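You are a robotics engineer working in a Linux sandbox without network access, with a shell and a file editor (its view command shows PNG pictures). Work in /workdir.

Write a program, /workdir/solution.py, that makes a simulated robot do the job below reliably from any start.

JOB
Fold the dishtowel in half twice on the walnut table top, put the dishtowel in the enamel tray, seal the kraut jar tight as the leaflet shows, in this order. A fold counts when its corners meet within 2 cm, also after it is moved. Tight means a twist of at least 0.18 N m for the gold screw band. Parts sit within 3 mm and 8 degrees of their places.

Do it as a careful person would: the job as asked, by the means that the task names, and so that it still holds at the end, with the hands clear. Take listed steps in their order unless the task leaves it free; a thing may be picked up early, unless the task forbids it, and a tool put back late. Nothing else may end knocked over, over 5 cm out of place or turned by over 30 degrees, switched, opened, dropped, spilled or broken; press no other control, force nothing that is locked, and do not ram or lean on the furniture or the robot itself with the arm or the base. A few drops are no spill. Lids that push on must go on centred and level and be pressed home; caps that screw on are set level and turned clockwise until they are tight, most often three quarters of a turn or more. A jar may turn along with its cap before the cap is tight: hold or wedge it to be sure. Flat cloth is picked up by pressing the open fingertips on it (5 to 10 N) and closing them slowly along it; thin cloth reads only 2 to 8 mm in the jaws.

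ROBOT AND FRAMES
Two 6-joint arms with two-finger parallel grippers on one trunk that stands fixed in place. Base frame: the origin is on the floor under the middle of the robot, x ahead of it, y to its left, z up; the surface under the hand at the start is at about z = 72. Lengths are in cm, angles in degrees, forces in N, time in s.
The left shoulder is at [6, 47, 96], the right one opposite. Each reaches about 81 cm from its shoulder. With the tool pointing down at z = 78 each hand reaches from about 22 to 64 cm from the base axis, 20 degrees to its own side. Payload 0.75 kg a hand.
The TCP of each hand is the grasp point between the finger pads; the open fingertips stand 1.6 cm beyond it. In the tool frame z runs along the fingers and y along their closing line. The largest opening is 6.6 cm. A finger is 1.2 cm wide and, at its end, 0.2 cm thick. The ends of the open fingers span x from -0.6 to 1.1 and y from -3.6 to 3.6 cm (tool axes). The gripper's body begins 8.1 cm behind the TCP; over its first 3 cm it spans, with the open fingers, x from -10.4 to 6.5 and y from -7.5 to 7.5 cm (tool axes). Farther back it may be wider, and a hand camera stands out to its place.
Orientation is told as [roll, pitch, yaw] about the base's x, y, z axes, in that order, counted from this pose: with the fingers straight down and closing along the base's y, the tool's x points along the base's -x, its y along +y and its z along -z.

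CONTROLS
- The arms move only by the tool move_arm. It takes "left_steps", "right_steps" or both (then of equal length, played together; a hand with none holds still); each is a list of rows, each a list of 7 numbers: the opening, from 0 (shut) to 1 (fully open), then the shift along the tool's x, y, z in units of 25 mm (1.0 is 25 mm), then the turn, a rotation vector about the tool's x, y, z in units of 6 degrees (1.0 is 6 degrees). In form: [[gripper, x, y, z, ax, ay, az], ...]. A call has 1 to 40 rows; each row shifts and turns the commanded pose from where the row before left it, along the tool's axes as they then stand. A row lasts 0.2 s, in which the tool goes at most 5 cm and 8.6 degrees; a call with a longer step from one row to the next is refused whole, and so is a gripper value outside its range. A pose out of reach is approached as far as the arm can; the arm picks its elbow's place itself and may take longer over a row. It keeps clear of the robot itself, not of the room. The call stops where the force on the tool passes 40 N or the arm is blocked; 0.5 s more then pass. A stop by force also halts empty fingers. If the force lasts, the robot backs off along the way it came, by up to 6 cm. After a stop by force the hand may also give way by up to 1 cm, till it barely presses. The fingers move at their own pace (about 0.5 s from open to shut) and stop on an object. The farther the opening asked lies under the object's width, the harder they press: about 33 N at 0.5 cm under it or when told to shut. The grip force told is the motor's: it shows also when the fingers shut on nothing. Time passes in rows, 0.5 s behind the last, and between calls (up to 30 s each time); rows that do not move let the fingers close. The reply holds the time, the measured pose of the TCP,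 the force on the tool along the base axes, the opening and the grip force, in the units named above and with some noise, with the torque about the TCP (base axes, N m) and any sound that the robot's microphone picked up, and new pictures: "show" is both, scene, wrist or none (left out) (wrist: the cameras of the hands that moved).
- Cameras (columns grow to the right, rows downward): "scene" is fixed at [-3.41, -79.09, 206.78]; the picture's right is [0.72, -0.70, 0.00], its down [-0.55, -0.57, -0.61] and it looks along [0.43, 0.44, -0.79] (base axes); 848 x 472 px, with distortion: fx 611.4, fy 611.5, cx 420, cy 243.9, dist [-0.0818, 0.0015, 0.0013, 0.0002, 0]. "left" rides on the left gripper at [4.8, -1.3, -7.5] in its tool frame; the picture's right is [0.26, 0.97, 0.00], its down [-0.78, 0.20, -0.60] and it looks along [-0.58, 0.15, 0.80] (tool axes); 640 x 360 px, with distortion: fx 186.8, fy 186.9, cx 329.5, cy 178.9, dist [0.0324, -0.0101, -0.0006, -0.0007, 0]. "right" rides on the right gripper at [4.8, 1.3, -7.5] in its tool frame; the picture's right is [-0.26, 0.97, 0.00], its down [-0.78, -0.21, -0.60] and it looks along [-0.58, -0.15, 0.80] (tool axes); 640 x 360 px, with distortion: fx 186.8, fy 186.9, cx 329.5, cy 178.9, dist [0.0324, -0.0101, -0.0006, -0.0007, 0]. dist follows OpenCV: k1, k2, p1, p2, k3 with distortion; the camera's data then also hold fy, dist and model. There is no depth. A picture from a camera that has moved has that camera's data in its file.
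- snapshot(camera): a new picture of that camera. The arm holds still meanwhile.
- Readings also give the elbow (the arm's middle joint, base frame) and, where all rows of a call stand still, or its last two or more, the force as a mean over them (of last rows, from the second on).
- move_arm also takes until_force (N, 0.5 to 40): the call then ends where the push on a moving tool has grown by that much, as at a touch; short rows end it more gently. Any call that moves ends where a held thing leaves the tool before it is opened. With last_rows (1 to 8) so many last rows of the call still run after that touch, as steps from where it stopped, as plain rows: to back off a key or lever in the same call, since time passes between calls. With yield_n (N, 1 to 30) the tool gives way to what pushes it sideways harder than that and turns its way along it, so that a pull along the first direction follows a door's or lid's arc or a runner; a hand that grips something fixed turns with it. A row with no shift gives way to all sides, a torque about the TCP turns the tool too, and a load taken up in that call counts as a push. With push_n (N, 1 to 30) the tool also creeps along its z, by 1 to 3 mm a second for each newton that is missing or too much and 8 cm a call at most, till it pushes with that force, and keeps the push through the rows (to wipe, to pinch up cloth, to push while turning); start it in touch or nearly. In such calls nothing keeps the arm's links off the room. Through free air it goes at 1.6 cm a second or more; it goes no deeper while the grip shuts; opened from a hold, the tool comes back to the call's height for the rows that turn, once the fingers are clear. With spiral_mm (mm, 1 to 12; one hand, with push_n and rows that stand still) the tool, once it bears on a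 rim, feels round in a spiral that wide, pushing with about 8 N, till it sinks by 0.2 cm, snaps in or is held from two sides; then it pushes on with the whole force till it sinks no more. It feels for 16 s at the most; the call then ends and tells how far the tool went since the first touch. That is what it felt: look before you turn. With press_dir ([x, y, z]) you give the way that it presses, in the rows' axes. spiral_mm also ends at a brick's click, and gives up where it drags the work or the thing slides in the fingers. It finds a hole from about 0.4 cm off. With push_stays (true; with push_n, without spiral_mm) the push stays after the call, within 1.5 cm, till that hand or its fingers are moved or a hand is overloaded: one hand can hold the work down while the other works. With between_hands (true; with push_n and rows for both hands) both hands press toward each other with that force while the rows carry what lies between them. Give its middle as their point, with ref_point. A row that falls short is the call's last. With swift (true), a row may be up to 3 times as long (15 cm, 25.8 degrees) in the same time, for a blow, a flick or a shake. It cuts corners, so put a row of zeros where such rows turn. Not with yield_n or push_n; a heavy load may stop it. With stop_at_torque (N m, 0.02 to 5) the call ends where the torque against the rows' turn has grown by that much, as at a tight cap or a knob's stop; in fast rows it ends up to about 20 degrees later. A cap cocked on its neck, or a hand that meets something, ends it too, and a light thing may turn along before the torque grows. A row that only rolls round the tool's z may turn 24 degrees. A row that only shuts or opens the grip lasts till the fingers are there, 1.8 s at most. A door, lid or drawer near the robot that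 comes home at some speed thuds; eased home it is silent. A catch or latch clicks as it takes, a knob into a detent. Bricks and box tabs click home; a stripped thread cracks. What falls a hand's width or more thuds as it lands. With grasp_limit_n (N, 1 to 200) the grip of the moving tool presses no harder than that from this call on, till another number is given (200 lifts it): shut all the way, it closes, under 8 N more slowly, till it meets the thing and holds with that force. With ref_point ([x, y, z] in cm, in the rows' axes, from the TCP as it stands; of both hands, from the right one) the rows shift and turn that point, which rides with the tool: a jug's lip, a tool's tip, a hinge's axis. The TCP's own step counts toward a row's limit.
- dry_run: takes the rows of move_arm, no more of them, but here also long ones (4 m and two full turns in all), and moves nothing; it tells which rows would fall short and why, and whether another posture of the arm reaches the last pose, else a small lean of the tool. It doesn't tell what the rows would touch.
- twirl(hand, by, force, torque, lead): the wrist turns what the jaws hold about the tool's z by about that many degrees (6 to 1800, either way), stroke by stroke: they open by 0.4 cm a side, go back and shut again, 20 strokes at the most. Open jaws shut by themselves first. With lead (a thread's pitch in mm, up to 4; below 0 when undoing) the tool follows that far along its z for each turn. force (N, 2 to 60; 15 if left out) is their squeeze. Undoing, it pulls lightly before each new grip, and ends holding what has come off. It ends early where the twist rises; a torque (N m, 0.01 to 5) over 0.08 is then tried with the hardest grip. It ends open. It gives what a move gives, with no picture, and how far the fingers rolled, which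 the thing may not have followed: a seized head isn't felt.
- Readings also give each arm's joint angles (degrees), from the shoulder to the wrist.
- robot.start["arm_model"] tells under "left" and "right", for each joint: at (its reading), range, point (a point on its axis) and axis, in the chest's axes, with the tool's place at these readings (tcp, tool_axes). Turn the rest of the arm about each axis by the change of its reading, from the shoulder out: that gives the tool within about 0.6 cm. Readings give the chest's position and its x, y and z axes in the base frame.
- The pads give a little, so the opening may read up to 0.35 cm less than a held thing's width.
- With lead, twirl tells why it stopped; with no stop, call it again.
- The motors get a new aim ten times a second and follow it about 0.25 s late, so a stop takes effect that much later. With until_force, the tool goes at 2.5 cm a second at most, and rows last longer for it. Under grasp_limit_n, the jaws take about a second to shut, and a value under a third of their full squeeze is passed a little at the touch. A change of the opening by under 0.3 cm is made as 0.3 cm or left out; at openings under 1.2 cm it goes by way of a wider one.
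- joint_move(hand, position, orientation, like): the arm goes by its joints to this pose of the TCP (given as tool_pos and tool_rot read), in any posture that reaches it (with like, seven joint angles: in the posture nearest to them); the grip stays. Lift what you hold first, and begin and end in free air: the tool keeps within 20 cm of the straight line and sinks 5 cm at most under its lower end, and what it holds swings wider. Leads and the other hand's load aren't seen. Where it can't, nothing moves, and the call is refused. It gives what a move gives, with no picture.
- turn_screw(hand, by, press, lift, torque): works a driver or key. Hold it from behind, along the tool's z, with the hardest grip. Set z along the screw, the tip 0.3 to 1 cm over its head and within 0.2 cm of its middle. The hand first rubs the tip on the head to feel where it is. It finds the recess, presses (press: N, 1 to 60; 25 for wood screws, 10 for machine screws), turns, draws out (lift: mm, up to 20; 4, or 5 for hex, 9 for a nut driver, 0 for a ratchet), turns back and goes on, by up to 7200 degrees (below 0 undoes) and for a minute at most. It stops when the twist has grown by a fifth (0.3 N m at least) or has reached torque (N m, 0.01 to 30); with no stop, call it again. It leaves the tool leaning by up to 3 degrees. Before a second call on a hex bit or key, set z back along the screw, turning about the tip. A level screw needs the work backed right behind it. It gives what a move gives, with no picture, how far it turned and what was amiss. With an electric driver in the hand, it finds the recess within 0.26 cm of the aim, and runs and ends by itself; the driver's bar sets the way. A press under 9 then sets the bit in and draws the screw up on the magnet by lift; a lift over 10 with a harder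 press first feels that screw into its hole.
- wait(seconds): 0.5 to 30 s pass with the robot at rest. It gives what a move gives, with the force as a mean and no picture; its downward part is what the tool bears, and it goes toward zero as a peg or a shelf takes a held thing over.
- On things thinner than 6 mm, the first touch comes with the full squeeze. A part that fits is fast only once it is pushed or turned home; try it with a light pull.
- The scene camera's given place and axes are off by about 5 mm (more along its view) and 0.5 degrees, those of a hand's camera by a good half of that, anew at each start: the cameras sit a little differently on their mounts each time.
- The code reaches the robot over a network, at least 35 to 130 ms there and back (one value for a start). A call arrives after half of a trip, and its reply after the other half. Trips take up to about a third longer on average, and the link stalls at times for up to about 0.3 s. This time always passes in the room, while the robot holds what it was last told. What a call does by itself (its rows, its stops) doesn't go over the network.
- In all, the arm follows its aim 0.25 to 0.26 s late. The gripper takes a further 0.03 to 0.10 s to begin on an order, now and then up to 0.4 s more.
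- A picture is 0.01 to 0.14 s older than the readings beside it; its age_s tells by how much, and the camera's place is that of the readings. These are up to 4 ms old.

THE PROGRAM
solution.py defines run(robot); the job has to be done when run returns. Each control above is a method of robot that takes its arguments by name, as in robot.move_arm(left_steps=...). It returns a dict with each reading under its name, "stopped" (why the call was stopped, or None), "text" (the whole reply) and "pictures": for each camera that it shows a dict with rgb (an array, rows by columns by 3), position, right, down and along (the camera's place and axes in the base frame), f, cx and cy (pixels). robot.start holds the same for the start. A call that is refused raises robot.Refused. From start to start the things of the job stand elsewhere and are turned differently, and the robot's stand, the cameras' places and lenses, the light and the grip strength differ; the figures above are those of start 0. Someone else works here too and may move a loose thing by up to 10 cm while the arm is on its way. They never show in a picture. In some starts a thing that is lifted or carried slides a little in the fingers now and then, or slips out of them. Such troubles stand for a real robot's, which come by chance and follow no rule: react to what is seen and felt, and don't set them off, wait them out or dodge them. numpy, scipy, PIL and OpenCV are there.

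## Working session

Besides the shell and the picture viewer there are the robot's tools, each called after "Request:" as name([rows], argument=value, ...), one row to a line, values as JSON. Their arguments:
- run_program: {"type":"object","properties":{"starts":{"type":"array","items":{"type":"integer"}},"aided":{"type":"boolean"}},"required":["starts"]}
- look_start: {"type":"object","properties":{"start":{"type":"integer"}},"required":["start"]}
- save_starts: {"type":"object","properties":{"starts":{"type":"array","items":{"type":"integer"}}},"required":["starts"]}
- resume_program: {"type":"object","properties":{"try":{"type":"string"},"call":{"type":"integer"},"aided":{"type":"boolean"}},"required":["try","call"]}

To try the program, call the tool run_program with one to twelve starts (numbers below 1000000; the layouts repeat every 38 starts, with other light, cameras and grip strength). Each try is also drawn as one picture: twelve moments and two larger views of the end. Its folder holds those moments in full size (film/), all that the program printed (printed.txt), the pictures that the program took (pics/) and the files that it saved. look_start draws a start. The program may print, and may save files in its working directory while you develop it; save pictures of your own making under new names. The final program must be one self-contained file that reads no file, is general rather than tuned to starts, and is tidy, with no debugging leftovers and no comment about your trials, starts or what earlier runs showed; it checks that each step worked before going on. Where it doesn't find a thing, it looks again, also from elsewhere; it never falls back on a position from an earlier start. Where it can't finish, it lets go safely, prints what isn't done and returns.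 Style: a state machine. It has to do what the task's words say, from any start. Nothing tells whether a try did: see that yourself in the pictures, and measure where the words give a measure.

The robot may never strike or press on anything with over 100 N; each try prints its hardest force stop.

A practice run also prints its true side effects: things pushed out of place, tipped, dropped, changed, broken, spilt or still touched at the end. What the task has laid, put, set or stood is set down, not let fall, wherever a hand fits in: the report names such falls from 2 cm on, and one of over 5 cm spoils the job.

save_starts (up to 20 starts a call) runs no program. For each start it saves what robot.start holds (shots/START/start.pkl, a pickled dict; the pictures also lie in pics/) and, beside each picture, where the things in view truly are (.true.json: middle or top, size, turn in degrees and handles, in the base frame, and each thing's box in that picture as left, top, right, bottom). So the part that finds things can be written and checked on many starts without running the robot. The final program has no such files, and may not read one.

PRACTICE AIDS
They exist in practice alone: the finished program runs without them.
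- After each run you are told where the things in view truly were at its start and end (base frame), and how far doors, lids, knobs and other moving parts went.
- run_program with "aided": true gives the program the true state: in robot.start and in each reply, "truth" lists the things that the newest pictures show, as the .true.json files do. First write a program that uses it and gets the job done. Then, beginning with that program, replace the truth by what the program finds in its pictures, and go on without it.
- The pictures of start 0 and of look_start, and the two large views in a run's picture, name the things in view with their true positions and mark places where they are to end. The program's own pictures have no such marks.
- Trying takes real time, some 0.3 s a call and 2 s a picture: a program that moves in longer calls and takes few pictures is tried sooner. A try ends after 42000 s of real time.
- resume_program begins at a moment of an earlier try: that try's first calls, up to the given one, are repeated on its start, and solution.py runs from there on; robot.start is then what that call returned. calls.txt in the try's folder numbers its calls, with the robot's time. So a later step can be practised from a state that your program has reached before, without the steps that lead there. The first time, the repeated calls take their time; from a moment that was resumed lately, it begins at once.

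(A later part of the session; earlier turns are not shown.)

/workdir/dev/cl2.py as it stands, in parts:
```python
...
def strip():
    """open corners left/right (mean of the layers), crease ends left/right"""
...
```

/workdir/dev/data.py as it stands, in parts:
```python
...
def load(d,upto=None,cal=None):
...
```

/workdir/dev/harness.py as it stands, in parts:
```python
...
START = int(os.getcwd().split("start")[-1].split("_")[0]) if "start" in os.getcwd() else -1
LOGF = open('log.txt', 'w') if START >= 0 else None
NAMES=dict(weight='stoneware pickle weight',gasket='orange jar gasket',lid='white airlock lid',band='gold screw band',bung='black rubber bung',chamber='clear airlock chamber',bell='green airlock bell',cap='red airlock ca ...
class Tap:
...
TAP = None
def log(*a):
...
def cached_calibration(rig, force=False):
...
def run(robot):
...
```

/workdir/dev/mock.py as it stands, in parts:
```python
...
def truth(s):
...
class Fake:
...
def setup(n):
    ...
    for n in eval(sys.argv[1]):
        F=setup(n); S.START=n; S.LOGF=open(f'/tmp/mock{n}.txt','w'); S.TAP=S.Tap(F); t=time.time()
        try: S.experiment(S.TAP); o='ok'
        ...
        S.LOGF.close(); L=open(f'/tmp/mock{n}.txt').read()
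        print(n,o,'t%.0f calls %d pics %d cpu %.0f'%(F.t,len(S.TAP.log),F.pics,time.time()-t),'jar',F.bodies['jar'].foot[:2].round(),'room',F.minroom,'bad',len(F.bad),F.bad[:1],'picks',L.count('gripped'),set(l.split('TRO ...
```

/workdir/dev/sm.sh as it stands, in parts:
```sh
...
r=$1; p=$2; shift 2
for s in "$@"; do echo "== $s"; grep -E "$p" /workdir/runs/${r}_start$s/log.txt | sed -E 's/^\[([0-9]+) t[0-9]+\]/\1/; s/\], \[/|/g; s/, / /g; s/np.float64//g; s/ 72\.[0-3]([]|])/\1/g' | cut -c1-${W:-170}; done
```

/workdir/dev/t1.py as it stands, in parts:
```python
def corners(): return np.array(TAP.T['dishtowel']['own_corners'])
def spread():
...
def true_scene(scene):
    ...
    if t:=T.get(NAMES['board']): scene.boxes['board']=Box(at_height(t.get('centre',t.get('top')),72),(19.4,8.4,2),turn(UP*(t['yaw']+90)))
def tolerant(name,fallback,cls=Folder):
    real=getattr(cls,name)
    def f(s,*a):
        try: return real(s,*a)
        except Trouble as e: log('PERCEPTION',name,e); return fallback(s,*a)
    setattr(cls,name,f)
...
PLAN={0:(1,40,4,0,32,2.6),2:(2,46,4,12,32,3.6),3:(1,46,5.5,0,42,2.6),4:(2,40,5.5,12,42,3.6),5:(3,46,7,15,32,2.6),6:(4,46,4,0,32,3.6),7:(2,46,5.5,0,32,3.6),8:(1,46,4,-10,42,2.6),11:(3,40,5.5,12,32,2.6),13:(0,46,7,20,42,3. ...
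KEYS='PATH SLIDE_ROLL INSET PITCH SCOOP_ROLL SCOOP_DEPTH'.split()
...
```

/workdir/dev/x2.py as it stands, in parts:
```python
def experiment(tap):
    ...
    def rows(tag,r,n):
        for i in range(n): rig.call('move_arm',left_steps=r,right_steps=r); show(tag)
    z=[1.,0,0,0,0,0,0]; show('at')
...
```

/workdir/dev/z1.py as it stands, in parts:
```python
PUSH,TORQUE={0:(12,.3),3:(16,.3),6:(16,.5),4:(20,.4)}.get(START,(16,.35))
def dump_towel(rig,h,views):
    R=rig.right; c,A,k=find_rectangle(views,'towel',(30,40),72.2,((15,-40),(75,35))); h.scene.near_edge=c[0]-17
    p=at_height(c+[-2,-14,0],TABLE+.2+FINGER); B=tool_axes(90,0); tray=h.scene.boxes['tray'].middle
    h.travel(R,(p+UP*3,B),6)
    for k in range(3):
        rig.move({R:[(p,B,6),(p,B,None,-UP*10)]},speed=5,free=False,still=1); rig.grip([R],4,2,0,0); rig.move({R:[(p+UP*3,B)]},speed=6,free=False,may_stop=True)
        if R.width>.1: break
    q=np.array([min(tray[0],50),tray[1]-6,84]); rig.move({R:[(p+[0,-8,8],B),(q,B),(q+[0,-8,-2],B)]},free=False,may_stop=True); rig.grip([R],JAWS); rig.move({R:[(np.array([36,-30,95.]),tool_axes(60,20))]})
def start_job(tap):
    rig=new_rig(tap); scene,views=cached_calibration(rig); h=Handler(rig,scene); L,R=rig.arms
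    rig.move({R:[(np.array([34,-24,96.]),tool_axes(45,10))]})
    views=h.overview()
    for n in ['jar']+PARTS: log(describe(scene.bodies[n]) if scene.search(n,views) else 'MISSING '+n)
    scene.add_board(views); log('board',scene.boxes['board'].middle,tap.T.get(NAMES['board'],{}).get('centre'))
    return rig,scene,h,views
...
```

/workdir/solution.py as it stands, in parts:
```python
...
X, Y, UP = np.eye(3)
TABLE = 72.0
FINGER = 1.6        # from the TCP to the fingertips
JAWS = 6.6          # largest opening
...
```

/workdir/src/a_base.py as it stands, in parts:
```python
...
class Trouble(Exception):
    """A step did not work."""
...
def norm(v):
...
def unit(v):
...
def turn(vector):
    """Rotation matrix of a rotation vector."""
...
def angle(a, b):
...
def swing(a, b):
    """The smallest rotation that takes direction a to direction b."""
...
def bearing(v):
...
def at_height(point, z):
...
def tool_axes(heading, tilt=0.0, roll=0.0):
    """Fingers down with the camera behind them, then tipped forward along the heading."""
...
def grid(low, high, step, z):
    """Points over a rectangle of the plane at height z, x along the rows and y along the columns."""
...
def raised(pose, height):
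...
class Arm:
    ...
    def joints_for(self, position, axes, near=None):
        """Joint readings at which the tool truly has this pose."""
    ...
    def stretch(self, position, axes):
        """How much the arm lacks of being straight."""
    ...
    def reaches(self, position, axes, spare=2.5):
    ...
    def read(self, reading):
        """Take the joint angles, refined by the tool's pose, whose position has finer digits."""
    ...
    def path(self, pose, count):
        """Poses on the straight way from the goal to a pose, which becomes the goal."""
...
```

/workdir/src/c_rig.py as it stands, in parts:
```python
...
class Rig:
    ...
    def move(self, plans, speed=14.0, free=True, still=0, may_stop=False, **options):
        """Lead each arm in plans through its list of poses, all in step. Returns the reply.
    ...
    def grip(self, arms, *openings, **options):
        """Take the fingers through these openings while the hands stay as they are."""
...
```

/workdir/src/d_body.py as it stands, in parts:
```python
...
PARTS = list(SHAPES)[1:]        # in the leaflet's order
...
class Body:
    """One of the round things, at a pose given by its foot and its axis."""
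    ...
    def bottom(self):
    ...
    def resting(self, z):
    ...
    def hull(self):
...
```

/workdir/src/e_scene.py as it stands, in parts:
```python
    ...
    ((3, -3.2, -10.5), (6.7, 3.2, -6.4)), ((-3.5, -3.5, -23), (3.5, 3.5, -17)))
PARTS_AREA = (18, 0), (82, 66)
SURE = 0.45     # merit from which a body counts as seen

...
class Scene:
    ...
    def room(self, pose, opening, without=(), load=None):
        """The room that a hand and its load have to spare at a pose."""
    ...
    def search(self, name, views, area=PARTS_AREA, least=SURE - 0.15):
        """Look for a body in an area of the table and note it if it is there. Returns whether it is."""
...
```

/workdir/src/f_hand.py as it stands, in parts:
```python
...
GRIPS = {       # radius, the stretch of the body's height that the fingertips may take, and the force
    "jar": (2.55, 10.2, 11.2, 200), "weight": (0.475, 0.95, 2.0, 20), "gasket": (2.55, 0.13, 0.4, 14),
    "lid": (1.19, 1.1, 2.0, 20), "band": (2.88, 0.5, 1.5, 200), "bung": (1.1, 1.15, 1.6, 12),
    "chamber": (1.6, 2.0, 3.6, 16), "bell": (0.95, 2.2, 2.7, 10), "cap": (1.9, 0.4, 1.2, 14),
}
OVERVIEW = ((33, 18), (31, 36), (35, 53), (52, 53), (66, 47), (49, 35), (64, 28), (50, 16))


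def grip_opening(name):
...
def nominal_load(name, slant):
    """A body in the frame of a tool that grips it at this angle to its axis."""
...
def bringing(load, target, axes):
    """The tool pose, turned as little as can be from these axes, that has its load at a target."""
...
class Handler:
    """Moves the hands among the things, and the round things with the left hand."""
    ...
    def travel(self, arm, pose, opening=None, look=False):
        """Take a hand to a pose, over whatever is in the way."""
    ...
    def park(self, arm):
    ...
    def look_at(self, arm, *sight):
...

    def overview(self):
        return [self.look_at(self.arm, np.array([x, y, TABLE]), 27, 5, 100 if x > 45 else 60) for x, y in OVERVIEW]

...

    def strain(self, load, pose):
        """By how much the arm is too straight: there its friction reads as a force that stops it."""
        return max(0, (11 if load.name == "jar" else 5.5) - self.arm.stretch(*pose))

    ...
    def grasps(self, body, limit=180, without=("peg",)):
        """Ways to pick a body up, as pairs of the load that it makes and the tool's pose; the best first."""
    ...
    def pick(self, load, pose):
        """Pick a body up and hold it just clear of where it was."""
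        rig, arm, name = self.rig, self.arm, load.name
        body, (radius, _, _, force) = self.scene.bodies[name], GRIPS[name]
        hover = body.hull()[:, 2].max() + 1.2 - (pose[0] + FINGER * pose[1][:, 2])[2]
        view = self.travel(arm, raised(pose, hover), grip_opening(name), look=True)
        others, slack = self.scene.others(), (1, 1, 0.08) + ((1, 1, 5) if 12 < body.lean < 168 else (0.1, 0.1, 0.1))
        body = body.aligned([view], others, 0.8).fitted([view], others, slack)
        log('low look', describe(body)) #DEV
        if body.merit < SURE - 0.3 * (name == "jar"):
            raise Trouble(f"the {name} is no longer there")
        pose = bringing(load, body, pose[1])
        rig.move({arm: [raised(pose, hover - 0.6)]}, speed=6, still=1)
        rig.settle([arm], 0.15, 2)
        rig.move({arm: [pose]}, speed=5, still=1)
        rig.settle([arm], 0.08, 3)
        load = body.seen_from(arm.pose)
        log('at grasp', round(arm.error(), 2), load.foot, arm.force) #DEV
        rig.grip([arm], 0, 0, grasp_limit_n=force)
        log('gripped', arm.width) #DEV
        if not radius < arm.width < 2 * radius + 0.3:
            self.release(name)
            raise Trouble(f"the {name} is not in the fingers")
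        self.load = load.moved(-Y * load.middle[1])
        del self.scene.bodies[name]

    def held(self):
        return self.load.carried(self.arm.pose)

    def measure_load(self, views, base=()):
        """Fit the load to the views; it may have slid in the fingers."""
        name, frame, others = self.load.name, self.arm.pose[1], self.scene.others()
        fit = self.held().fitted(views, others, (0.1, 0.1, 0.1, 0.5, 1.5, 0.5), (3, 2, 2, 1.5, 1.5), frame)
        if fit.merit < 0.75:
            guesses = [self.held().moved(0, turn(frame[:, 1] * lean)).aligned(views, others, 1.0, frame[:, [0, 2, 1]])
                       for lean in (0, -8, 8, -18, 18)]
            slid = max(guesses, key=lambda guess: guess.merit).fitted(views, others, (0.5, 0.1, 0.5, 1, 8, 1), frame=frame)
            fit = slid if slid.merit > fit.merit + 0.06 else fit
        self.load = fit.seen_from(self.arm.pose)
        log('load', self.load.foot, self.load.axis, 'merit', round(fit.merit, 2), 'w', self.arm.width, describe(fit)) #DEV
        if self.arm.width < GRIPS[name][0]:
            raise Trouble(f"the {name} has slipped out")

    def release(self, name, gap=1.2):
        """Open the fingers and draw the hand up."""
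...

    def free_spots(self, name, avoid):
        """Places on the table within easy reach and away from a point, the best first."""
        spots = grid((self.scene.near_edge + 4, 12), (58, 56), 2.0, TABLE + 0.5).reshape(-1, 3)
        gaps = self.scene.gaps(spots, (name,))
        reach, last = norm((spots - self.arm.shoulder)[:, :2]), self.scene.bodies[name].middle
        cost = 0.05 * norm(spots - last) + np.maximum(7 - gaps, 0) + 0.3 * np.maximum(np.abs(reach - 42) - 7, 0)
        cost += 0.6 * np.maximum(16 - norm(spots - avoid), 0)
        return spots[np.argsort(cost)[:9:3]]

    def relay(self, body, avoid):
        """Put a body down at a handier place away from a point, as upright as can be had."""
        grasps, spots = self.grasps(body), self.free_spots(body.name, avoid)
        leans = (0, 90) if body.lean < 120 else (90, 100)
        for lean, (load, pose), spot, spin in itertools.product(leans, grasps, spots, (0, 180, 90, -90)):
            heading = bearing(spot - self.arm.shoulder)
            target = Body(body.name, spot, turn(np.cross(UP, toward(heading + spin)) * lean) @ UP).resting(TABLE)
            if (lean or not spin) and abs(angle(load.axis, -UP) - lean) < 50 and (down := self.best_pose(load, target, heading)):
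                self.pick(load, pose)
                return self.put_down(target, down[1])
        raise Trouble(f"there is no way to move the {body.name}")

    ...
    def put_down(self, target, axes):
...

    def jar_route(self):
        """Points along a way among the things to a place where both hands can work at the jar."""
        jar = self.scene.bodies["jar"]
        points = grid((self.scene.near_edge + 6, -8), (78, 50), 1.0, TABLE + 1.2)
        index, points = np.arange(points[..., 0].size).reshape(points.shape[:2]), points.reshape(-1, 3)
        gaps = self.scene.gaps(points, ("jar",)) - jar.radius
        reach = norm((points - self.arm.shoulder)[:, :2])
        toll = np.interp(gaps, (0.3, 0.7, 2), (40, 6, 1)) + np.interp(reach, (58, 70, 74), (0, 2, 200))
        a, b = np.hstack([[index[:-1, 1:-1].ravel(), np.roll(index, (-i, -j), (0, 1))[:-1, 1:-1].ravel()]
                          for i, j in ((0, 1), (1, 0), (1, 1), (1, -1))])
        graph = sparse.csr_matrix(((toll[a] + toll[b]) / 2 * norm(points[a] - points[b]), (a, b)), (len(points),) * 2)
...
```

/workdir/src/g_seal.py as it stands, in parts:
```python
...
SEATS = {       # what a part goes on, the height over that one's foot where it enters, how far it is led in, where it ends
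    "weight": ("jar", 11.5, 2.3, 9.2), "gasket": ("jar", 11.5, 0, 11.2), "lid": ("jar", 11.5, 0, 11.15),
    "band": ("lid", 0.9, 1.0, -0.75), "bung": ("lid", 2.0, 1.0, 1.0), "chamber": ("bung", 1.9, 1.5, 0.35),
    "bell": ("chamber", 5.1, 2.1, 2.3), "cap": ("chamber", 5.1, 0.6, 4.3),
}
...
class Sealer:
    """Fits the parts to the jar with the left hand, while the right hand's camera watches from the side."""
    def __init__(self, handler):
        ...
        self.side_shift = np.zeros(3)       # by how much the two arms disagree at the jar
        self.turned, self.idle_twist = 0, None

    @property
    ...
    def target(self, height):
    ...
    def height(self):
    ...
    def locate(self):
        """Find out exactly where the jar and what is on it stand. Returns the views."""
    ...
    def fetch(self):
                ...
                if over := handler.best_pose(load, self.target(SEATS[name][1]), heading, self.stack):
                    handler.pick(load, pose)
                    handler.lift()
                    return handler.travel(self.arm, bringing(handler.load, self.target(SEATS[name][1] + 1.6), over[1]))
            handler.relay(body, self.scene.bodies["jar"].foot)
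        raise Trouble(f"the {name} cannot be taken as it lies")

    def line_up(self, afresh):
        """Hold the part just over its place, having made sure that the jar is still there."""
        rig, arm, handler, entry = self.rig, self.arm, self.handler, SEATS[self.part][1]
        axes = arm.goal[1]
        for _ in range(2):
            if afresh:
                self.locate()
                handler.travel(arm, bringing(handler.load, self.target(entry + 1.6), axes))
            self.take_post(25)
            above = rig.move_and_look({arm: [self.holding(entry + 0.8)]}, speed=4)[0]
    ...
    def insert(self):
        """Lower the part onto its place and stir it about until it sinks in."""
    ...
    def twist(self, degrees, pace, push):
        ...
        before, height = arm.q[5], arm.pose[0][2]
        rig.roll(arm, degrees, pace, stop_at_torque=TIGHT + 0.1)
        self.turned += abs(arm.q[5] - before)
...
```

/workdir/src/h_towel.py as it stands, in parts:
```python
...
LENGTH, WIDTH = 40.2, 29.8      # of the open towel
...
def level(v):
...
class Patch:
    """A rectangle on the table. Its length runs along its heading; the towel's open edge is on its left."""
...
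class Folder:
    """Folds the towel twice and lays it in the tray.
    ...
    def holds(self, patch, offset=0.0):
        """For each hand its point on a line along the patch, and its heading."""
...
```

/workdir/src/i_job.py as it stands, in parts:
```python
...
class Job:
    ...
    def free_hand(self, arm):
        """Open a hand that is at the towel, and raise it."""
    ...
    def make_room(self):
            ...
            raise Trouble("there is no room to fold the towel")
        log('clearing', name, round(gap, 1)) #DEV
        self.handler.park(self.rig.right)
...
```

```bash
cd /workdir; python3 - <<'E'
p='src/f_hand.py'; s=open(p).read()
a=s.index('    def overview(self)'); b=s.index('    def strain(')
s=s[:a]+'''    def overview(self, spots=OVERVIEW):
        return [self.look_at(self.arm, np.array([x, y, TABLE]), 27, 5, 100 if x > 45 and y > 5 else 60 * (y > 5)) for x, y in spots]

    def inspect(self, name):
        """Look at a body from close by, and search for it if it is not where it was."""
        for attempt in range(2):
            last = self.scene.bodies.get(name)
            for distance, span in ((16, 2), (25, 14)) * bool(last):
                heading = bearing(last.middle - self.arm.shoulder)
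                views = [self.look_at(self.arm, last.middle, distance, 22, heading + spin) for spin in (60, -15)]
                if self.scene.search(name, views, (last.middle - span - 6, last.middle + span + 6), SURE):
                    return self.scene.bodies[name]
            self.scene.bodies.pop(name, None)
            if attempt or not self.scene.search(name, self.overview(OVERVIEW + FARTHER), WHOLE_AREA):
                raise Trouble(f"the {name} is not to be found")

'''+s[b:]
s=s.replace("(64, 28), (50, 16))\n","(64, 28), (50, 16))\nFARTHER = ((50, -4), (34, -4))\n")
s=s.replace('''    def free_spots(self, name, avoid):
        """Places on the table within easy reach and away from a point, the best first."""
        spots = grid((self.scene.near_edge + 4, 12), (58, 56), 2.0, TABLE + 0.5).reshape(-1, 3)
        gaps = self.scene.gaps(spots, (name,))
        reach, last = norm((spots - self.arm.shoulder)[:, :2]), self.scene.bodies[name].middle
        cost = 0.05 * norm(spots - last) +''','''    def free_spots(self, body, avoid):
        """Places on the table within easy reach and away from a point, the best first."""
        spots = grid((self.scene.near_edge + 5, 12), (58, 46), 2.0, TABLE + 0.5).reshape(-1, 3)
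        gaps, reach = self.scene.gaps(spots, (body.name,)), norm((spots - self.arm.shoulder)[:, :2])
        cost = 0.05 * norm(spots - body.middle) +''').replace("self.free_spots(body.name, avoid)","self.free_spots(body, avoid)")
s=s.replace('''    def jar_route(self):''','''    def set_aside(self):
        """Put down what is in the left hand, or give it up if it has slipped out."""
        if not self.load:
            return
        body = self.held()
        if self.holds() and body.name != "jar":
            return self.put_down(Body(body.name, self.free_spots(body, body.foot)[0], body.axis).resting(TABLE), self.arm.goal[1])
        if self.holds():
            self.rig.move({self.arm: [raised(self.arm.pose, TABLE - body.bottom())]}, speed=2, free=False, still=2, may_stop=True)
        self.release(body.name)
        self.scene.bodies[body.name] = body.resting(TABLE)

    def jar_route(self):''')
s=s.replace('''    def held(self):''','''    def holds(self):
        return self.arm.width > GRIPS[self.load.name][0]

    def held(self):''').replace("        if self.arm.width < GRIPS[name][0]:\n","        if not self.holds():\n")
open(p,'w').write(s)
p='src/e_scene.py'; s=open(p).read()
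s=s.replace("PARTS_AREA = (18, 0), (82, 66)\n","PARTS_AREA, WHOLE_AREA = ((18, 0), (82, 66)), ((18, -22), (82, 66))\n"); open(p,'w').write(s)
p='src/g_seal.py'; s=open(p).read()
s=s.replace("        self.turned, self.idle_twist = 0, None\n","        self.axes = None                    # of the tool that holds the part over the jar\n        self.turned, self.idle_twist = 0, None\n")
s=s.replace('''                    handler.pick(load, pose)
                    handler.lift()
                    return handler.travel(self.arm, bringing(handler.load, self.target(SEATS[name][1] + 1.6), over[1]))
''','''                    self.axes = over[1]
                    handler.pick(load, pose)
                    handler.lift()
                    return self.bring()
''')
s=s.replace('''    def line_up(self, afresh):''','''    def bring(self):
        self.handler.travel(self.arm, bringing(self.handler.load, self.target(SEATS[self.part][1] + 1.6), self.axes))

    def back_off(self):
        lift = np.clip(SEATS[self.part][1] + 1.6 - self.height(), 0.5, 4)
        self.rig.move({self.arm: [raised(self.arm.pose, lift)]}, speed=4, free=False)

    def lose(self):
        """Give up the part, which has slipped out. Returns whether it may have dropped onto the jar."""
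        over = norm((self.handler.held().foot - self.target(0).foot)[:2]) < 1.5
        self.handler.set_aside()
        if over:
            self.scene.bodies[self.part] = self.target(SEATS[self.part][3])
        return over

    def line_up(self, afresh):''')
s=s.replace('''        axes = arm.goal[1]
        for _ in range(2):
            if afresh:
                self.locate()
                handler.travel(arm, bringing(handler.load, self.target(entry + 1.6), axes))
''','''        for _ in range(2):
            if afresh:
                self.locate()
                self.bring()
''')
open(p,'w').write(s)
E
python3 - <<'E'
import sys; sys.path.insert(0,'/workdir/dev')
from lay import *
print(sorted({(truth(s)['walnut table top']['top'][1]+59.5) for s in range(38)}))
E
python3 - <<'E'
p='/workdir/dev/t1.py'; s=open(p).read()
head=s[:s.index('def tolerant')]
z=open('/workdir/dev/z1.py').read(); dump=z[z.index('def dump_towel'):z.index('def start_job')]
open('/workdir/dev/z2.py','w').write(head+'''
def dump_towel(job):
    rig,h=job.rig,job.handler; R=rig.right; C=corners()
    for a in rig.arms: job.free_hand(a)
    h.park(rig.left); c=np.array(TAP.T['dishtowel']['centre']); tray=h.scene.boxes['tray'].middle
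    if c[1]<-24: return h.park(R)
    p=at_height(c+([-2,-14,0] if spread().max()>45 else [0,-3,0]),TABLE+.2+FINGER); p[0]=min(p[0],50); B=tool_axes(90,0)
    h.travel(R,(p+UP*3,B),6)
    for k in range(3):
        rig.move({R:[(p,B,6),(p,B,None,-UP*10)]},speed=5,free=False,still=1,may_stop=True); rig.grip([R],3,0,0); rig.move({R:[(p+UP*3,B)]},speed=6,free=False,may_stop=True)
        if R.width>.1: break
    q=np.array([min(tray[0],50),tray[1]-6,84]); rig.move({R:[(p+[0,-8,8],B),(q,B),(q+[0,-8,-2],B)]},free=False,may_stop=True); rig.grip([R],JAWS); h.park(R)
def on_trouble(job,state):
    if state==job.give_up and MODE=='full' and 'jar' in job.scene.bodies and not hasattr(job,'dumped') and len(job.undone)>1:
        job.dumped=1; job.handler.set_aside(); dump_towel(job); job.undone=job.undone[-1:]; return job.place_jar
    return state
_survey,_parts,_jar,_towel=Job.survey,Job.find_parts,Job.place_jar,Job.find_towel
def cached(job):
    if not os.path.exists(f'/workdir/dev/cal/{START}.v2') or START in FRESH:
        n=_survey(job); t=job.scene.boxes['tray']; pickle.dump([(a.offsets,a.sag,a.mount) for a in job.rig.arms],open('cal.pkl','wb')); return n
    job.scene.boxes=cached_calibration(job.rig)[0].boxes; job.scene.near_edge=TAP.T[NAMES['table']]['top'][0]-34.5
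    return job.find_parts
def parts(job):
    if MODE!='cloth': _parts(job)
    else:
        true_scene(job.scene)
        for a in job.rig.arms: job.handler.park(a)
    if MODE=='seal': job.dumped=1; dump_towel(job); job.undone=job.undone[-1:]; return job.place_jar
    if job.views: return job.find_towel
    C=corners(); job.folder.patch=Patch(C.mean(0)+[.4,-.4,0],bearing(C[0]-C[1]+C[3]-C[2])-1,LENGTH,WIDTH)
    return job.look_for_towel if START in LOOK else job.make_room
def jar(job): return _jar(job) if MODE!='cloth' else None
Job.survey,Job.find_parts,Job.place_jar=cached,parts,jar
def experiment(tap):
    global MODE
    MODE=next((m for m,ss in MODES.items() if START in ss),'full')
    if START in PLAN: globals().update(zip(KEYS,PLAN[START])); log(PLAN[START])
    job=Job(tap); tap.rig=job.rig; tap.job=job; job.run()
''')
open('/workdir/dev/p1.py','w').write('''MODES=dict(cloth=[2,4,5,8,14,44],seal=[]); FRESH=[]; LOOK=[0,13]; KEYS=[]; PLAN={}
''')
E
cat > dev/mockj.py <<'E'
import sys; argv=sys.argv[:]; sys.argv=sys.argv[:1]
from mock import *
real=Fake.move_arm
def move_arm(s,show=None,**k):
    L=s.arms[0]; cloth=not s.hold and 'left_steps' in k and k['left_steps'][-1][0]<.002
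    if cloth:
        b=S.TAP.rig.left; tip=b.goal[0]+b.goal[1][:,2]; cloth=min(x.distance(tip) for x in s.bodies.values())>1 or S.TAP.job.sealer.centring
    if cloth: k['left_steps']=[[.045]+r[1:] for r in k['left_steps']]
    r=real(s,show,**k)
    if 'stop_at_torque' in k and S.TAP.job.sealer.turned>480: r['stopped']='torque'
    if 'left_steps' in k and len(S.TAP.job.sealer.stack)==8 and S.TAP.rig.left.push[2]<-9: r['heard']='snap'
    return r
Fake.move_arm=move_arm; Sealer.centring=False
S.note=lambda f,tag,v=None:S.log(tag); S.true_left=lambda f,c,h:c
S.towel_edge=lambda v,a,b,*k:(level(a),unit(level(b-a)))
Patch.fitted=Patch.placed=lambda s,*a:s; Folder.corner_inset=lambda s,v:4.8
def find(f,v): C=S.corners(); f.patch=Patch(C.mean(0),bearing(C[0]-C[1]+C[3]-C[2]),LENGTH,WIDTH)
Folder.find=find; S.print=lambda *a:S.log('PRINT',*a)
S.MODES={argv[2]:range(99)} if len(argv)>2 and argv[2] in('cloth','seal') else {}; S.PLAN={}
def cached(job):
    sc=S.cached_calibration(job.rig)[0]; job.scene.boxes=sc.boxes; F.scene=job.scene; job.scene.near_edge=F.T[NAMES['table']]['top'][0]-34.5; return job.find_parts
Job.survey=cached
for n in eval(argv[1]):
    F=setup(n%38); S.START=n; S.LOGF=open(f'/tmp/mock{n}.txt','w'); S.TAP=S.Tap(F); t=time.time()
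    try: S.experiment(S.TAP); o='ok' if len(S.TAP.job.undone)<=(S.MODE=='cloth') else 'UNDONE'
    except Exception as e: S.log(traceback.format_exc()); o=repr(e)
    S.LOGF.close(); L=open(f'/tmp/mock{n}.txt').read(); g=lambda k:[l.split(k,1)[1].strip()[:60] for l in L.split('\n') if '] '+k in l]
    print(n,o,'t%.0f calls %d pics %d cpu %.0f'%(F.t,len(S.TAP.log),F.pics,time.time()-t),'jar',F.bodies['jar'].foot[:2].round(),'bad',len(F.bad),F.bad[0][:2] if F.bad else '','picks',L.count('at grasp'),*g('clearing'),'|',*g('plan'),'|',*g('tray'),set(g('TROUBLE')) or '',flush=True)
E
./mk.sh z2 p1; cd dev; export OMP_NUM_THREADS=1; python3 mockj.py "[3,1]" > /tmp/o1 2>&1 & python3 mockj.py "[21,15]"; wait; cat /tmp/o1; grep STATE /tmp/mock3.txt | tr '\n' ' ' | sed 's/STATE//g'
```

```text
[51.5, 56.5, 61.5, 66.5]
Traceback (most recent call last):
  File "/workdir/dev/mockj.py", line 25, in <module>
    try: S.experiment(S.TAP); o='ok' if len(S.TAP.job.undone)<=(S.MODE=='cloth') else 'UNDONE'
         ~~~~~~~~~~~~^^^^^^^
  File "/workdir/solution.py", line 2448, in experiment
    job=Job(tap); tap.rig=job.rig; tap.job=job; job.run()
                                                ~~~~~~~^^
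  File "/workdir/solution.py", line 2138, in run
    log('STATE', state.__name__) #DEV
    ~~~^^^^^^^^^^^^^^^^^^^^^^^^^
  File "/workdir/solution.py", line 2361, in log
    if LOGF: print(f"[{len(TAP.log)-1} t{TAP.last['time_s']:.0f}]" if TAP else '', *a, file=LOGF, flush=True)
             ~~~~~^^^^^^^^^^^^^^^^^^^^^^^^^^^^^^^^^^^^^^^^^^^^^^^^^^^^^^^^^^^^^^^^^^^^^^^^^^^^^^^^^^^^^^^^^^^
TypeError: <lambda>() got an unexpected keyword argument 'file'

During handling of the above exception, another exception occurred:

Traceback (most recent call last):
  File "/workdir/dev/mockj.py", line 26, in <module>
    except Exception as e: S.log(traceback.format_exc()); o=repr(e)
                           ~~~~~^^^^^^^^^^^^^^^^^^^^^^^^
  File "/workdir/solution.py", line 2361, in log
    if LOGF: print(f"[{len(TAP.log)-1} t{TAP.last['time_s']:.0f}]" if TAP else '', *a, file=LOGF, flush=True)
             ~~~~~^^^^^^^^^^^^^^^^^^^^^^^^^^^^^^^^^^^^^^^^^^^^^^^^^^^^^^^^^^^^^^^^^^^^^^^^^^^^^^^^^^^^^^^^^^^
TypeError: <lambda>() got an unexpected keyword argument 'file'Traceback (most recent call last):
  File "/workdir/dev/mockj.py", line 25, in <module>
    try: S.experiment(S.TAP); o='ok' if len(S.TAP.job.undone)<=(S.MODE=='cloth') else 'UNDONE'
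         ~~~~~~~~~~~~^^^^^^^
  File "/workdir/solution.py", line 2448, in experiment
    job=Job(tap); tap.rig=job.rig; tap.job=job; job.run()
                                                ~~~~~~~^^
  File "/workdir/solution.py", line 2138, in run
    log('STATE', state.__name__) #DEV
    ~~~^^^^^^^^^^^^^^^^^^^^^^^^^
  File "/workdir/solution.py", line 2361, in log
    if LOGF: print(f"[{len(TAP.log)-1} t{TAP.last['time_s']:.0f}]" if TAP else '', *a, file=LOGF, flush=True)
             ~~~~~^^^^^^^^^^^^^^^^^^^^^^^^^^^^^^^^^^^^^^^^^^^^^^^^^^^^^^^^^^^^^^^^^^^^^^^^^^^^^^^^^^^^^^^^^^^
TypeError: <lambda>() got an unexpected keyword argument 'file'

During handling of the above exception, another exception occurred:

Traceback (most recent call last):
  File "/workdir/dev/mockj.py", line 26, in <module>
    except Exception as e: S.log(traceback.format_exc()); o=repr(e)
                           ~~~~~^^^^^^^^^^^^^^^^^^^^^^^^
  File "/workdir/solution.py", line 2361, in log
    if LOGF: print(f"[{len(TAP.log)-1} t{TAP.last['time_s']:.0f}]" if TAP else '', *a, file=LOGF, flush=True)
             ~~~~~^^^^^^^^^^^^^^^^^^^^^^^^^^^^^^^^^^^^^^^^^^^^^^^^^^^^^^^^^^^^^^^^^^^^^^^^^^^^^^^^^^^^^^^^^^^
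TypeError: <lambda>() got an unexpected keyword argument 'file'
```

```bash
cd /workdir; sed -i "s/S.print=lambda \*a:S.log('PRINT',\*a)/S.print=lambda *a,**k:print(*a,**k) if k else None/" dev/mockj.py; cd dev; export OMP_NUM_THREADS=1; python3 mockj.py "[3,1]" > /tmp/o1 2>&1 & python3 mockj.py "[21,15]" 2>&1 | tail; wait; tail /tmp/o1; grep STATE /tmp/mock3.txt | tr '\n' ' ' | sed 's/STATE//g'
```

```text
21 ok t568 calls 320 pics 108 cpu 15 jar [36.  8.] bad 0  picks 12 weight 1.7 | [0. 0.] [0, 0] [41.5  -0.75] 98 1.7 38 | 86 32 0 42 
15 ok t627 calls 336 pics 113 cpu 16 jar [36.  4.] bad 0  picks 13 lid 1.3 | [-8.  0.] [0, 0] [41.5  -8.18] 98 3.5 8 | 98 32 0 42 
3 ok t568 calls 319 pics 108 cpu 15 jar [41. 16.] bad 0  picks 12 | [0. 0.] [0, 0] [35.5   3.83] 90 4.1 32 | 84 32 0 42 
1 ok t602 calls 323 pics 108 cpu 12 jar [36.  6.] bad 0  picks 12 chamber 0.5 | [-2.  0.] [0, 0] [37.   -6.18] 90 1.8 8 | 87 32 0 42 
[0 t0]  cached [0 t0]  parts [9 t23]  make_room [9 t23]  fold_once [18 t50]  take_end [27 t66]  fold_again [34 t87]  check_packet [35 t90]  stage_packet [38 t102]  lay_in_tray [47 t126]  check_tray [49 t130]  jar [61 t153]  locate_jar [65 t160]  fetch [87 t201]  line_up [91 t206]  insert [97 t214]  finish [102 t221]  fetch [111 t241]  line_up [115 t245]  insert [120 t251]  finish [125 t258]  fetch [134 t276]  line_up [138 t280]  insert [143 t286]  finish [148 t293]  fetch [157 t313]  line_up [161 t317]  insert [163 t321]  screw [173 t335]  screw [192 t361]  finish [197 t372]  fetch [206 t392]  line_up [210 t396]  insert [216 t404]  finish [221 t411]  fetch [230 t432]  line_up [234 t436]  insert [240 t445]  finish [245 t451]  fetch [267 t491]  line_up [271 t495]  insert [277 t504]  finish [282 t510]  fetch [291 t529]  line_up [295 t534]  insert [301 t541]  finish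 [316 t561]  withdraw 
```

```bash
cd /workdir/dev; export OMP_NUM_THREADS=1; python3 mockj.py "range(0,19)" > /tmp/o1 2>&1 & python3 mockj.py "range(19,38)" > /tmp/o2 2>&1; wait; cat /tmp/o1 /tmp/o2 | sed 's/calls [0-9]* pics [0-9]* cpu [0-9]*//' | cut -c1-220
```

```text
0 ok t547  jar [41. 12.] bad 0  picks 10 | [-2.  0.] [0, 0] [38.5  -5.78] 90 3.3 5 | 136 34 -20 38 
1 ok t602  jar [36.  6.] bad 0  picks 12 chamber 0.5 | [-2.  0.] [0, 0] [37.   -6.18] 90 1.8 8 | 87 32 0 42 
2 ok t531  jar [31.  4.] bad 0  picks 10 | [0. 0.] [0, 0] [35.5  -9.45] 90 5.3 2 | 107 32 0 42 
3 ok t568  jar [41. 16.] bad 0  picks 12 | [0. 0.] [0, 0] [35.5   3.83] 90 4.1 32 | 84 32 0 42 
4 ok t534  jar [40. 11.] bad 0  picks 10 | [0. 0.] [0, 0] [34.   -1.17] 90 3.8 17 | 91 32 0 42 
5 ok t559  jar [39. 11.] bad 0  picks 11 | [0. 0.] [0, 0] [34.   -3.28] 90 3.1 11 | 86 32 10 42 
6 ok t532  jar [36.  8.] bad 0  picks 10 | [0. 0.] [0, 0] [35.5  -6.03] 90 5.3 8 | 101 32 0 42 
7 ok t592  jar [42. 13.] bad 0  picks 12 | [0. 0.] [0, 0] [32.5  -2.88] 90 2.3 8 | 133 32 -40 36 
8 ok t540  jar [31.  3.] bad 0  picks 10 | [-8.  0.] [0, 0] [ 35.5  -12.07] 90 3.7 2 | 97 32 0 42 
9 ok t552  jar [43. 15.] bad 0  picks 11 bung 0.1 | [0. 0.] [0, 0] [35.5  -5.17] 90 5.3 8 | 110 32 0 42 
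10 ok t541  jar [31.  3.] bad 0  picks 10 | [-2.  0.] [0, 0] [ 35.5  -11.18] 90 3.8 2 | 114 32 0 42 
11 ok t593  jar [35.  7.] bad 0  picks 12 chamber 0.3 bung 0.7 | [0. 0.] [0, 0] [34.   -6.18] 90 5.0 2 | 116 32 0 42 
12 ok t567  jar [39. 17.] bad 0  picks 11 | [0. 0.] [0, 0] [32.5   5.82] 90 3.7 38 | 130 33 -30 40 
13 ok t570  jar [35.  7.] bad 0  picks 11 bung 0.5 | [0. 0.] [0, 0] [32.5  -5.78] 90 3.9 8 | 80 32 0 42 
14 ok t549  jar [40. 11.] bad 0  picks 11 | [0. 0.] [0, 0] [34.  -4.6] 90 3.8 8 | 133 33 -30 40 
15 ok t627  jar [36.  4.] bad 0  picks 13 lid 1.3 | [-8.  0.] [0, 0] [41.5  -8.18] 98 3.5 8 | 98 32 0 42 
16 ok t544  jar [43. 14.] bad 0  picks 11 | [0. 0.] [0, 0] [35.5 -1.5] 90 3.6 17 | 90 32 0 42 
17 ok t530  jar [39. 10.] bad 0  picks 10 | [0. 0.] [0, 0] [32.5 -2. ] 90 2.3 17 | 90 32 0 42 
18 ok t595  jar [43. 15.] bad 0  picks 12 | [-2. -2.] [0, 0] [38.5 -4.9] 90 3.3 14 | 139 33 -30 40 
19 ok t532  jar [39. 10.] bad 0  picks 10 | [0. 0.] [0, 0] [32.5   3.83] 90 0.7 29 | 67 32 20 42 
20 ok t536  jar [43. 15.] bad 0  picks 10 | [0. 0.] [0, 0] [32.5   7.82] 90 2.3 38 | 74 32 20 42 
21 ok t568  jar [36.  8.] bad 0  picks 12 weight 1.7 | [0. 0.] [0, 0] [41.5  -0.75] 98 1.7 38 | 86 32 0 42 
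22 ok t560  jar [37.  9.] bad 0  picks 11 bung 0.1 | [-2.  0.] [0, 0] [38.5  -3.18] 90 3.3 20 | 79 32 0 42 
23 ok t529  jar [40. 11.] bad 0  picks 10 | [0. 0.] [0, 0] [34.   -0.58] 90 3.5 17 | 97 32 0 42 
24 ok t539  jar [41. 12.] bad 0  picks 10 | [0. 0.] [0, 0] [38.5  -0.17] 90 3.3 26 | 90 32 0 42 
25 ok t533  jar [40. 11.] bad 0  picks 10 | [0. 0.] [0, 0] [32.5  -3.08] 90 2.3 8 | 80 32 10 42 
26 ok t557  jar [31.  2.] bad 0  picks 11 bung 0.8 | [-2.  0.] [0, 0] [ 34.   -11.18] 90 3.4 5 | 92 32 0 42 
27 UNDONE t195  jar [35.  8.] bad 0  picks 1 | [-2.  0.] [0, 0] [ 35.5  -10.18] 90 5.3 2 | 111 32 0 42 {'fetch there is no way to move the weight'}
28 ok t537  jar [36.  6.] bad 0  picks 10 | [-2.  0.] [0, 0] [38.5  -7.18] 90 3.3 2 | 130 35 -10 40 
29 ok t614  jar [43. 15.] bad 0  picks 13 chamber 0.0 bung 0.1 | [0. 0.] [0, 0] [31.    4.82] 90 3.2 29 | 80 32 20 42 
30 ok t549  jar [37.  9.] bad 0  picks 11 | [0. 0.] [0, 0] [34.    2.83] 90 0.7 32 | 72 32 0 42 
31 ok t491  jar [33.  6.] bad 0  picks 10 bell 0.0 bell 0.0 bell 0.0 bell 0.0 bell 0.0 bell 0.0 | | {'make_room there is no way to move the bell'}
32 ok t565  jar [31.  1.] bad 0  picks 11 bung 0.2 | [-2.  0.] [0, 0] [ 34.   -12.18] 90 3.6 2 | 135 33 -30 40 
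33 UNDONE t277  jar [40. 11.] bad 0  picks 5 band 0.3 band 0.3 band 0.3 band 0.3 band 0.3 band 0.3 | | {'make_room there is no way to move the band', 'fetch there is no way to move the band'}
34 UNDONE t404  jar [36.  4.] bad 0  picks 6 | [-6.  2.] [0, 0] [ 38.5  -10.18] 90 3.2 5 | 144 32 -40 36 {'fetch there is no way to move the bung'}
35 ok t535  jar [31.  1.] bad 0  picks 10 | [0. 0.] [0, 0] [ 32.5 -10.8] 90 2.3 2 | 100 32 0 42 
36 ok t552  jar [42. 13.] bad 0  picks 11 | [0. 0.] [0, 0] [34.  -4.1] 90 3.8 8 | 93 32 0 42 
37 ok t584  jar [43. 15.] bad 0  picks 12 bung 0.2 | [0. 0.] [0, 0] [32.5   4.82] 90 2.3 35 | 97 32 0 42 
```

```bash
cd /workdir/dev; cat > dbg.py <<'E'
import sys; sys.argv=[sys.argv[0],'[]']+sys.argv[1:]; A=sys.argv[2:]
exec(open('/workdir/dev/mockj.py').read())
real_relay=Handler.relay
def relay(h,body,avoid):
    try: return real_relay(h,body,avoid)
    except Trouble:
        g=h.grasps(body); print(body.name,body.middle.round(1),round(body.lean),'grasps',[(round(angle(l.axis,-UP)),round(h.arm.stretch(*p),1)) for l,p in g],'spots',h.free_spots(body,avoid)[:,:2].tolist())
        print('  near',{k:(round(b.distance(body.hull()).min(),1),b.middle[:2].round().tolist()) for k,b in (h.scene.bodies|h.scene.boxes).items() if k!=body.name and b.distance(body.hull()).min()<9})
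        for slant in range(-60,61,10):
            load=nominal_load(body.name,slant); o=[]
            frame=turn(UP*bearing(body.axis))@turn(Y*body.lean)
            for spin in range(0,360,12):
                pose=bringing(load,body,frame@tool_axes(spin)@swing(load.axis,-UP))
                if h.arm.stretch(*pose)>2.5 and angle(pose[1][:,2],-UP)<62 and abs(pose[1][2,1])<.3: o.append((round(min(h.scene.room(raised(pose,l),grip_opening(body.name),(body.name,)) for l in(0,4)),2),spin,h.arm.reaches(*pose)))
            print('  ',slant,len(o),max(o,default=''))
        raise SystemExit
Handler.relay=relay
for n in map(int,A):
    F=setup(n); S.START=n; S.LOGF=open(f'/tmp/mock{n}.txt','w'); S.TAP=S.Tap(F); print('==',n)
    try: S.experiment(S.TAP)
    except SystemExit: pass
E
OMP_NUM_THREADS=1 python3 dbg.py 27 31 33 34 2>&1 | sed 's/np.float64//g' | cut -c1-330
```

```text
== 27
weight [74.6 30.3 73. ] 0 grasps [] spots [[53.5, 44.0], [51.5, 44.0], [53.5, 42.0]]
  near {}
   -60 6 ((-3.81), 192, False)
   -50 5 ((-1.39), 192, False)
   -40 3 ((0.13), 156, False)
   -30 0 
   -20 0 
   -10 0 
   0 0 
   10 0 
   20 0 
   30 0 
   40 3 ((4.09), 0, False)
   50 5 ((2.79), 324, False)
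   60 6 ((-0.97), 348, False)
== 31
bell [58.7 13.5 73.5] 0 grasps [] spots [[38.5, 42.0], [38.5, 40.0], [36.5, 40.0]]
  near {'jar': ((6.5), [49.0, 20.0]), 'leaflet': ((0.8), [69.0, -1.0]), 'leaflet foot': ((1.0), [71.0, -1.0]), 'towel': ((0.0), [38.0, -6.0])}
   -60 11 ((-2.7), 204, False)
   -50 11 ((-0.58), 204, True)
   -40 11 ((-1.02), 204, True)
   -30 10 ((-1.06), 204, True)
   -20 8 ((-0.09), 108, True)
   -10 0 
   0 0 
   10 0 
   20 8 ((-0.96), 288, True)
   30 10 ((-1.06), 24, True)
   40 11 ((-1.02), 24, True)
   50 11 ((-1.52), 264, False)
   60 11 ((-1.5), 264, False)
== 33
band [65.3 21.7 73. ] 0 grasps [] spots [[49.5, 38.0], [47.5, 34.0], [51.5, 32.0]]
  near {'jar': ((4.2), [55.0, 26.0]), 'weight': ((5.0), [65.0, 31.0]), 'leaflet': ((-0.7), [74.0, 4.0]), 'leaflet foot': ((-1.0), [76.0, 4.0]), 'towel': ((0.0), [42.0, -1.0])}
   -60 9 ((-4.27), 204, False)
   -50 9 ((-1.85), 204, True)
   -40 9 ((-2.48), 192, True)
   -30 7 ((-1.35), 192, True)
   -20 3 ((-2.58), 168, True)
   -10 0 
   0 0 
   10 0 
   20 3 ((-2.38), 336, True)
   30 7 ((-1.54), 300, True)
   40 9 ((-2.48), 12, True)
   50 9 ((-3.31), 312, True)
   60 9 ((-1.81), 12, True)
== 34
bung [44.9 33.4 73. ] 65 grasps [] spots [[38.5, 32.0], [36.5, 30.0], [40.5, 24.0]]
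  near {'bell': ((6.9), [40.0, 41.0]), 'board': ((-0.1), [56.0, 33.0]), 'bung holder': ((7.8), [55.0, 33.0]), 'chamber holder': ((1.9), [49.0, 33.0])}
   -60 3 ((-0.12), 168, True)
   -50 3 ((-0.23), 168, False)
   -40 3 ((-0.34), 168, True)
   -30 3 ((-0.03), 192, True)
   -20 3 ((-0.66), 168, True)
   -10 3 ((-0.62), 180, True)
   0 0 
   10 3 ((-3.14), 0, True)
   20 3 ((-0.76), 0, True)
   30 3 ((-0.03), 348, True)
   40 3 ((-0.34), 348, True)
   50 3 ((-0.23), 348, False)
   60 3 ((-0.12), 348, True)
```

```bash
cd /workdir/dev; cat > dbg2.py <<'E'
from mock import *
np.set_printoptions(precision=1,suppress=True)
F=Fake(27); a=F.arms[0]; b=F.bodies['weight']; print(a.limits.tolist())
for slant in (30,35,40,45,50,55):
  load=nominal_load('weight',slant)
  for spin in (-60,-48,-36,-24,-12,0,12,24):
    pose=bringing(load,b,tool_axes(spin)@swing(load.axis,-UP))
    if a.stretch(*pose)>1.5: print(slant,spin,round(a.stretch(*pose),1),a.joints_for(*pose),a.joints_for(*raised(pose,4)))
import itertools
far=[]
for s in range(38):
    T=truth(s)
    far+=[(round(norm((np.array(T[NAMES[k]]['centre'])-a.shoulder)[:2]),1),s,k) for k in PARTS]
print([(float(a),b,c) for a,b,c in sorted(far)[::-1][:24]]); print([(float(a),b,c) for a,b,c in sorted(far)[:8]])
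E
python3 dbg2.py
```

```text
[[-175.0, 175.0], [-104.0, 70.0], [2.0, 178.0], [-175.0, 175.0], [-105.0, 126.0], [-175.0, 175.0]]
35 -12 1.6 [14.  70.6 37.5 -1.9 37.   3.1] [14.  65.9 39.1 -1.8 40.   3. ]
40 -36 1.8 [  8.7  71.   39.   29.2  37.1 -45.7] [  8.7  66.   41.1  27.5  39.6 -43.5]
40 -24 2.7 [ 11.3  67.8  45.6  17.2  28.4 -25.1] [ 11.3  62.9  47.4  15.7  31.4 -23.4]
40 -12 3.0 [14.1 67.  47.3 -3.  25.8  4.3] [14.1 62.2 48.9 -2.7 29.   3.9]
40 0 2.5 [ 16.8  68.4  44.4 -21.6  30.3  31.8] [ 16.8  63.5  46.2 -19.8  33.1  29.8]
45 -36 2.9 [  8.1  68.6  46.5  41.3  30.1 -57.9] [  8.1  63.5  48.7  38.3  32.2 -54.3]
45 -24 3.9 [ 11.   65.7  52.6  28.2  19.6 -36.1] [ 11.   60.7  54.6  24.7  22.4 -32.4]
45 -12 4.2 [14.1 65.  54.2 -5.4 16.   6.7] [14.1 60.  56.1 -4.6 19.1  5.8]
45 0 3.7 [ 17.2  66.3  51.4 -33.7  22.1  44.1] [ 17.2  61.2  53.4 -30.1  24.7  40.1]
45 12 2.4 [ 20.   69.9  43.7 -42.5  33.6  61.2] [ 20.   64.8  46.1 -39.9  35.7  58. ]
50 -48 1.8 [  4.8  73.3  39.5  54.2  40.3 -77.9] [  4.8  67.7  42.8  52.2  41.6 -75.2]
50 -36 3.8 [  7.5  67.4  51.8  57.6  25.6 -74.2] [  7.5  62.2  54.3  53.   27.2 -69.1]
50 -24 5.0 [ 10.7  64.7  57.8  51.1  13.1 -59. ] [ 10.7  59.4  60.1  42.5  15.1 -50.2]
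50 -12 5.3 [ 14.2  64.   59.4 -13.9   6.9  15.1] [14.2 58.8 61.6 -9.7  9.9 10.9]
50 0 4.7 [ 17.6  65.2  56.7 -55.2  16.4  65.5] [ 17.6  60.   59.  -47.8  18.2  57.8]
50 12 3.3 [ 20.7  68.7  49.2 -57.1  29.5  75.8] [ 20.7  63.4  51.8 -53.4  31.   71.4]
55 -48 2.4 [  4.   72.7  43.7  66.1  38.5 -89.5] [  4.   67.   47.3  63.7  39.4 -86.5]
55 -36 4.5 [  6.9  67.2  55.7  76.7  24.1 -93.3] [  6.9  61.7  58.6  71.2  24.9 -87.2]
55 -24 5.8 [ 10.4  64.4  61.7  91.8  11.1 -99.8] [ 10.4  59.   64.3  77.5  11.3 -85.2]
55 -12 6.1 [ 14.2  63.8  63.3  42.9  -2.7 -41.7] [  14.2   58.3   65.8  118.    -2.1 -116.8]
55 0 5.5 [ 18.   65.   60.5 -86.6  14.6  97. ] [ 18.   59.5  63.2 -76.2  15.1  86.2]
55 12 4.0 [ 21.3  68.4  53.1 -73.6  28.   92.2] [ 21.3  62.9  56.1 -69.1  28.8  87.1]
55 24 1.7 [ 24.1  75.2  38.5 -63.3  43.   88. ] [ 24.1  69.3  42.6 -61.6  43.8  85.7]
[(70.6, 27, 'weight'), (68.7, 16, 'weight'), (68.7, 15, 'weight'), (68.4, 1, 'gasket'), (68.2, 18, 'cap'), (68.1, 5, 'bell'), (67.8, 21, 'bell'), (67.3, 34, 'chamber'), (66.7, 36, 'cap'), (65.7, 3, 'bell'), (65.4, 30, 'lid'), (64.8, 37, 'weight'), (64.5, 33, 'band'), (64.3, 24, 'chamber'), (64.3, 22, 'gasket'), (64.2, 4, 'bell'), (64.0, 7, 'cap'), (63.9, 34, 'cap'), (63.6, 7, 'weight'), (63.3, 0, 'gasket'), (63.1, 14, 'weight'), (62.9, 9, 'lid'), (62.4, 31, 'bell'), (61.7, 15, 'gasket')]
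[(19.6, 13, 'bell'), (20.7, 12, 'cap'), (21.6, 29, 'band'), (21.7, 31, 'cap'), (23.4, 21, 'bung'), (23.4, 31, 'chamber'), (24.2, 12, 'band'), (24.5, 23, 'cap')]
```

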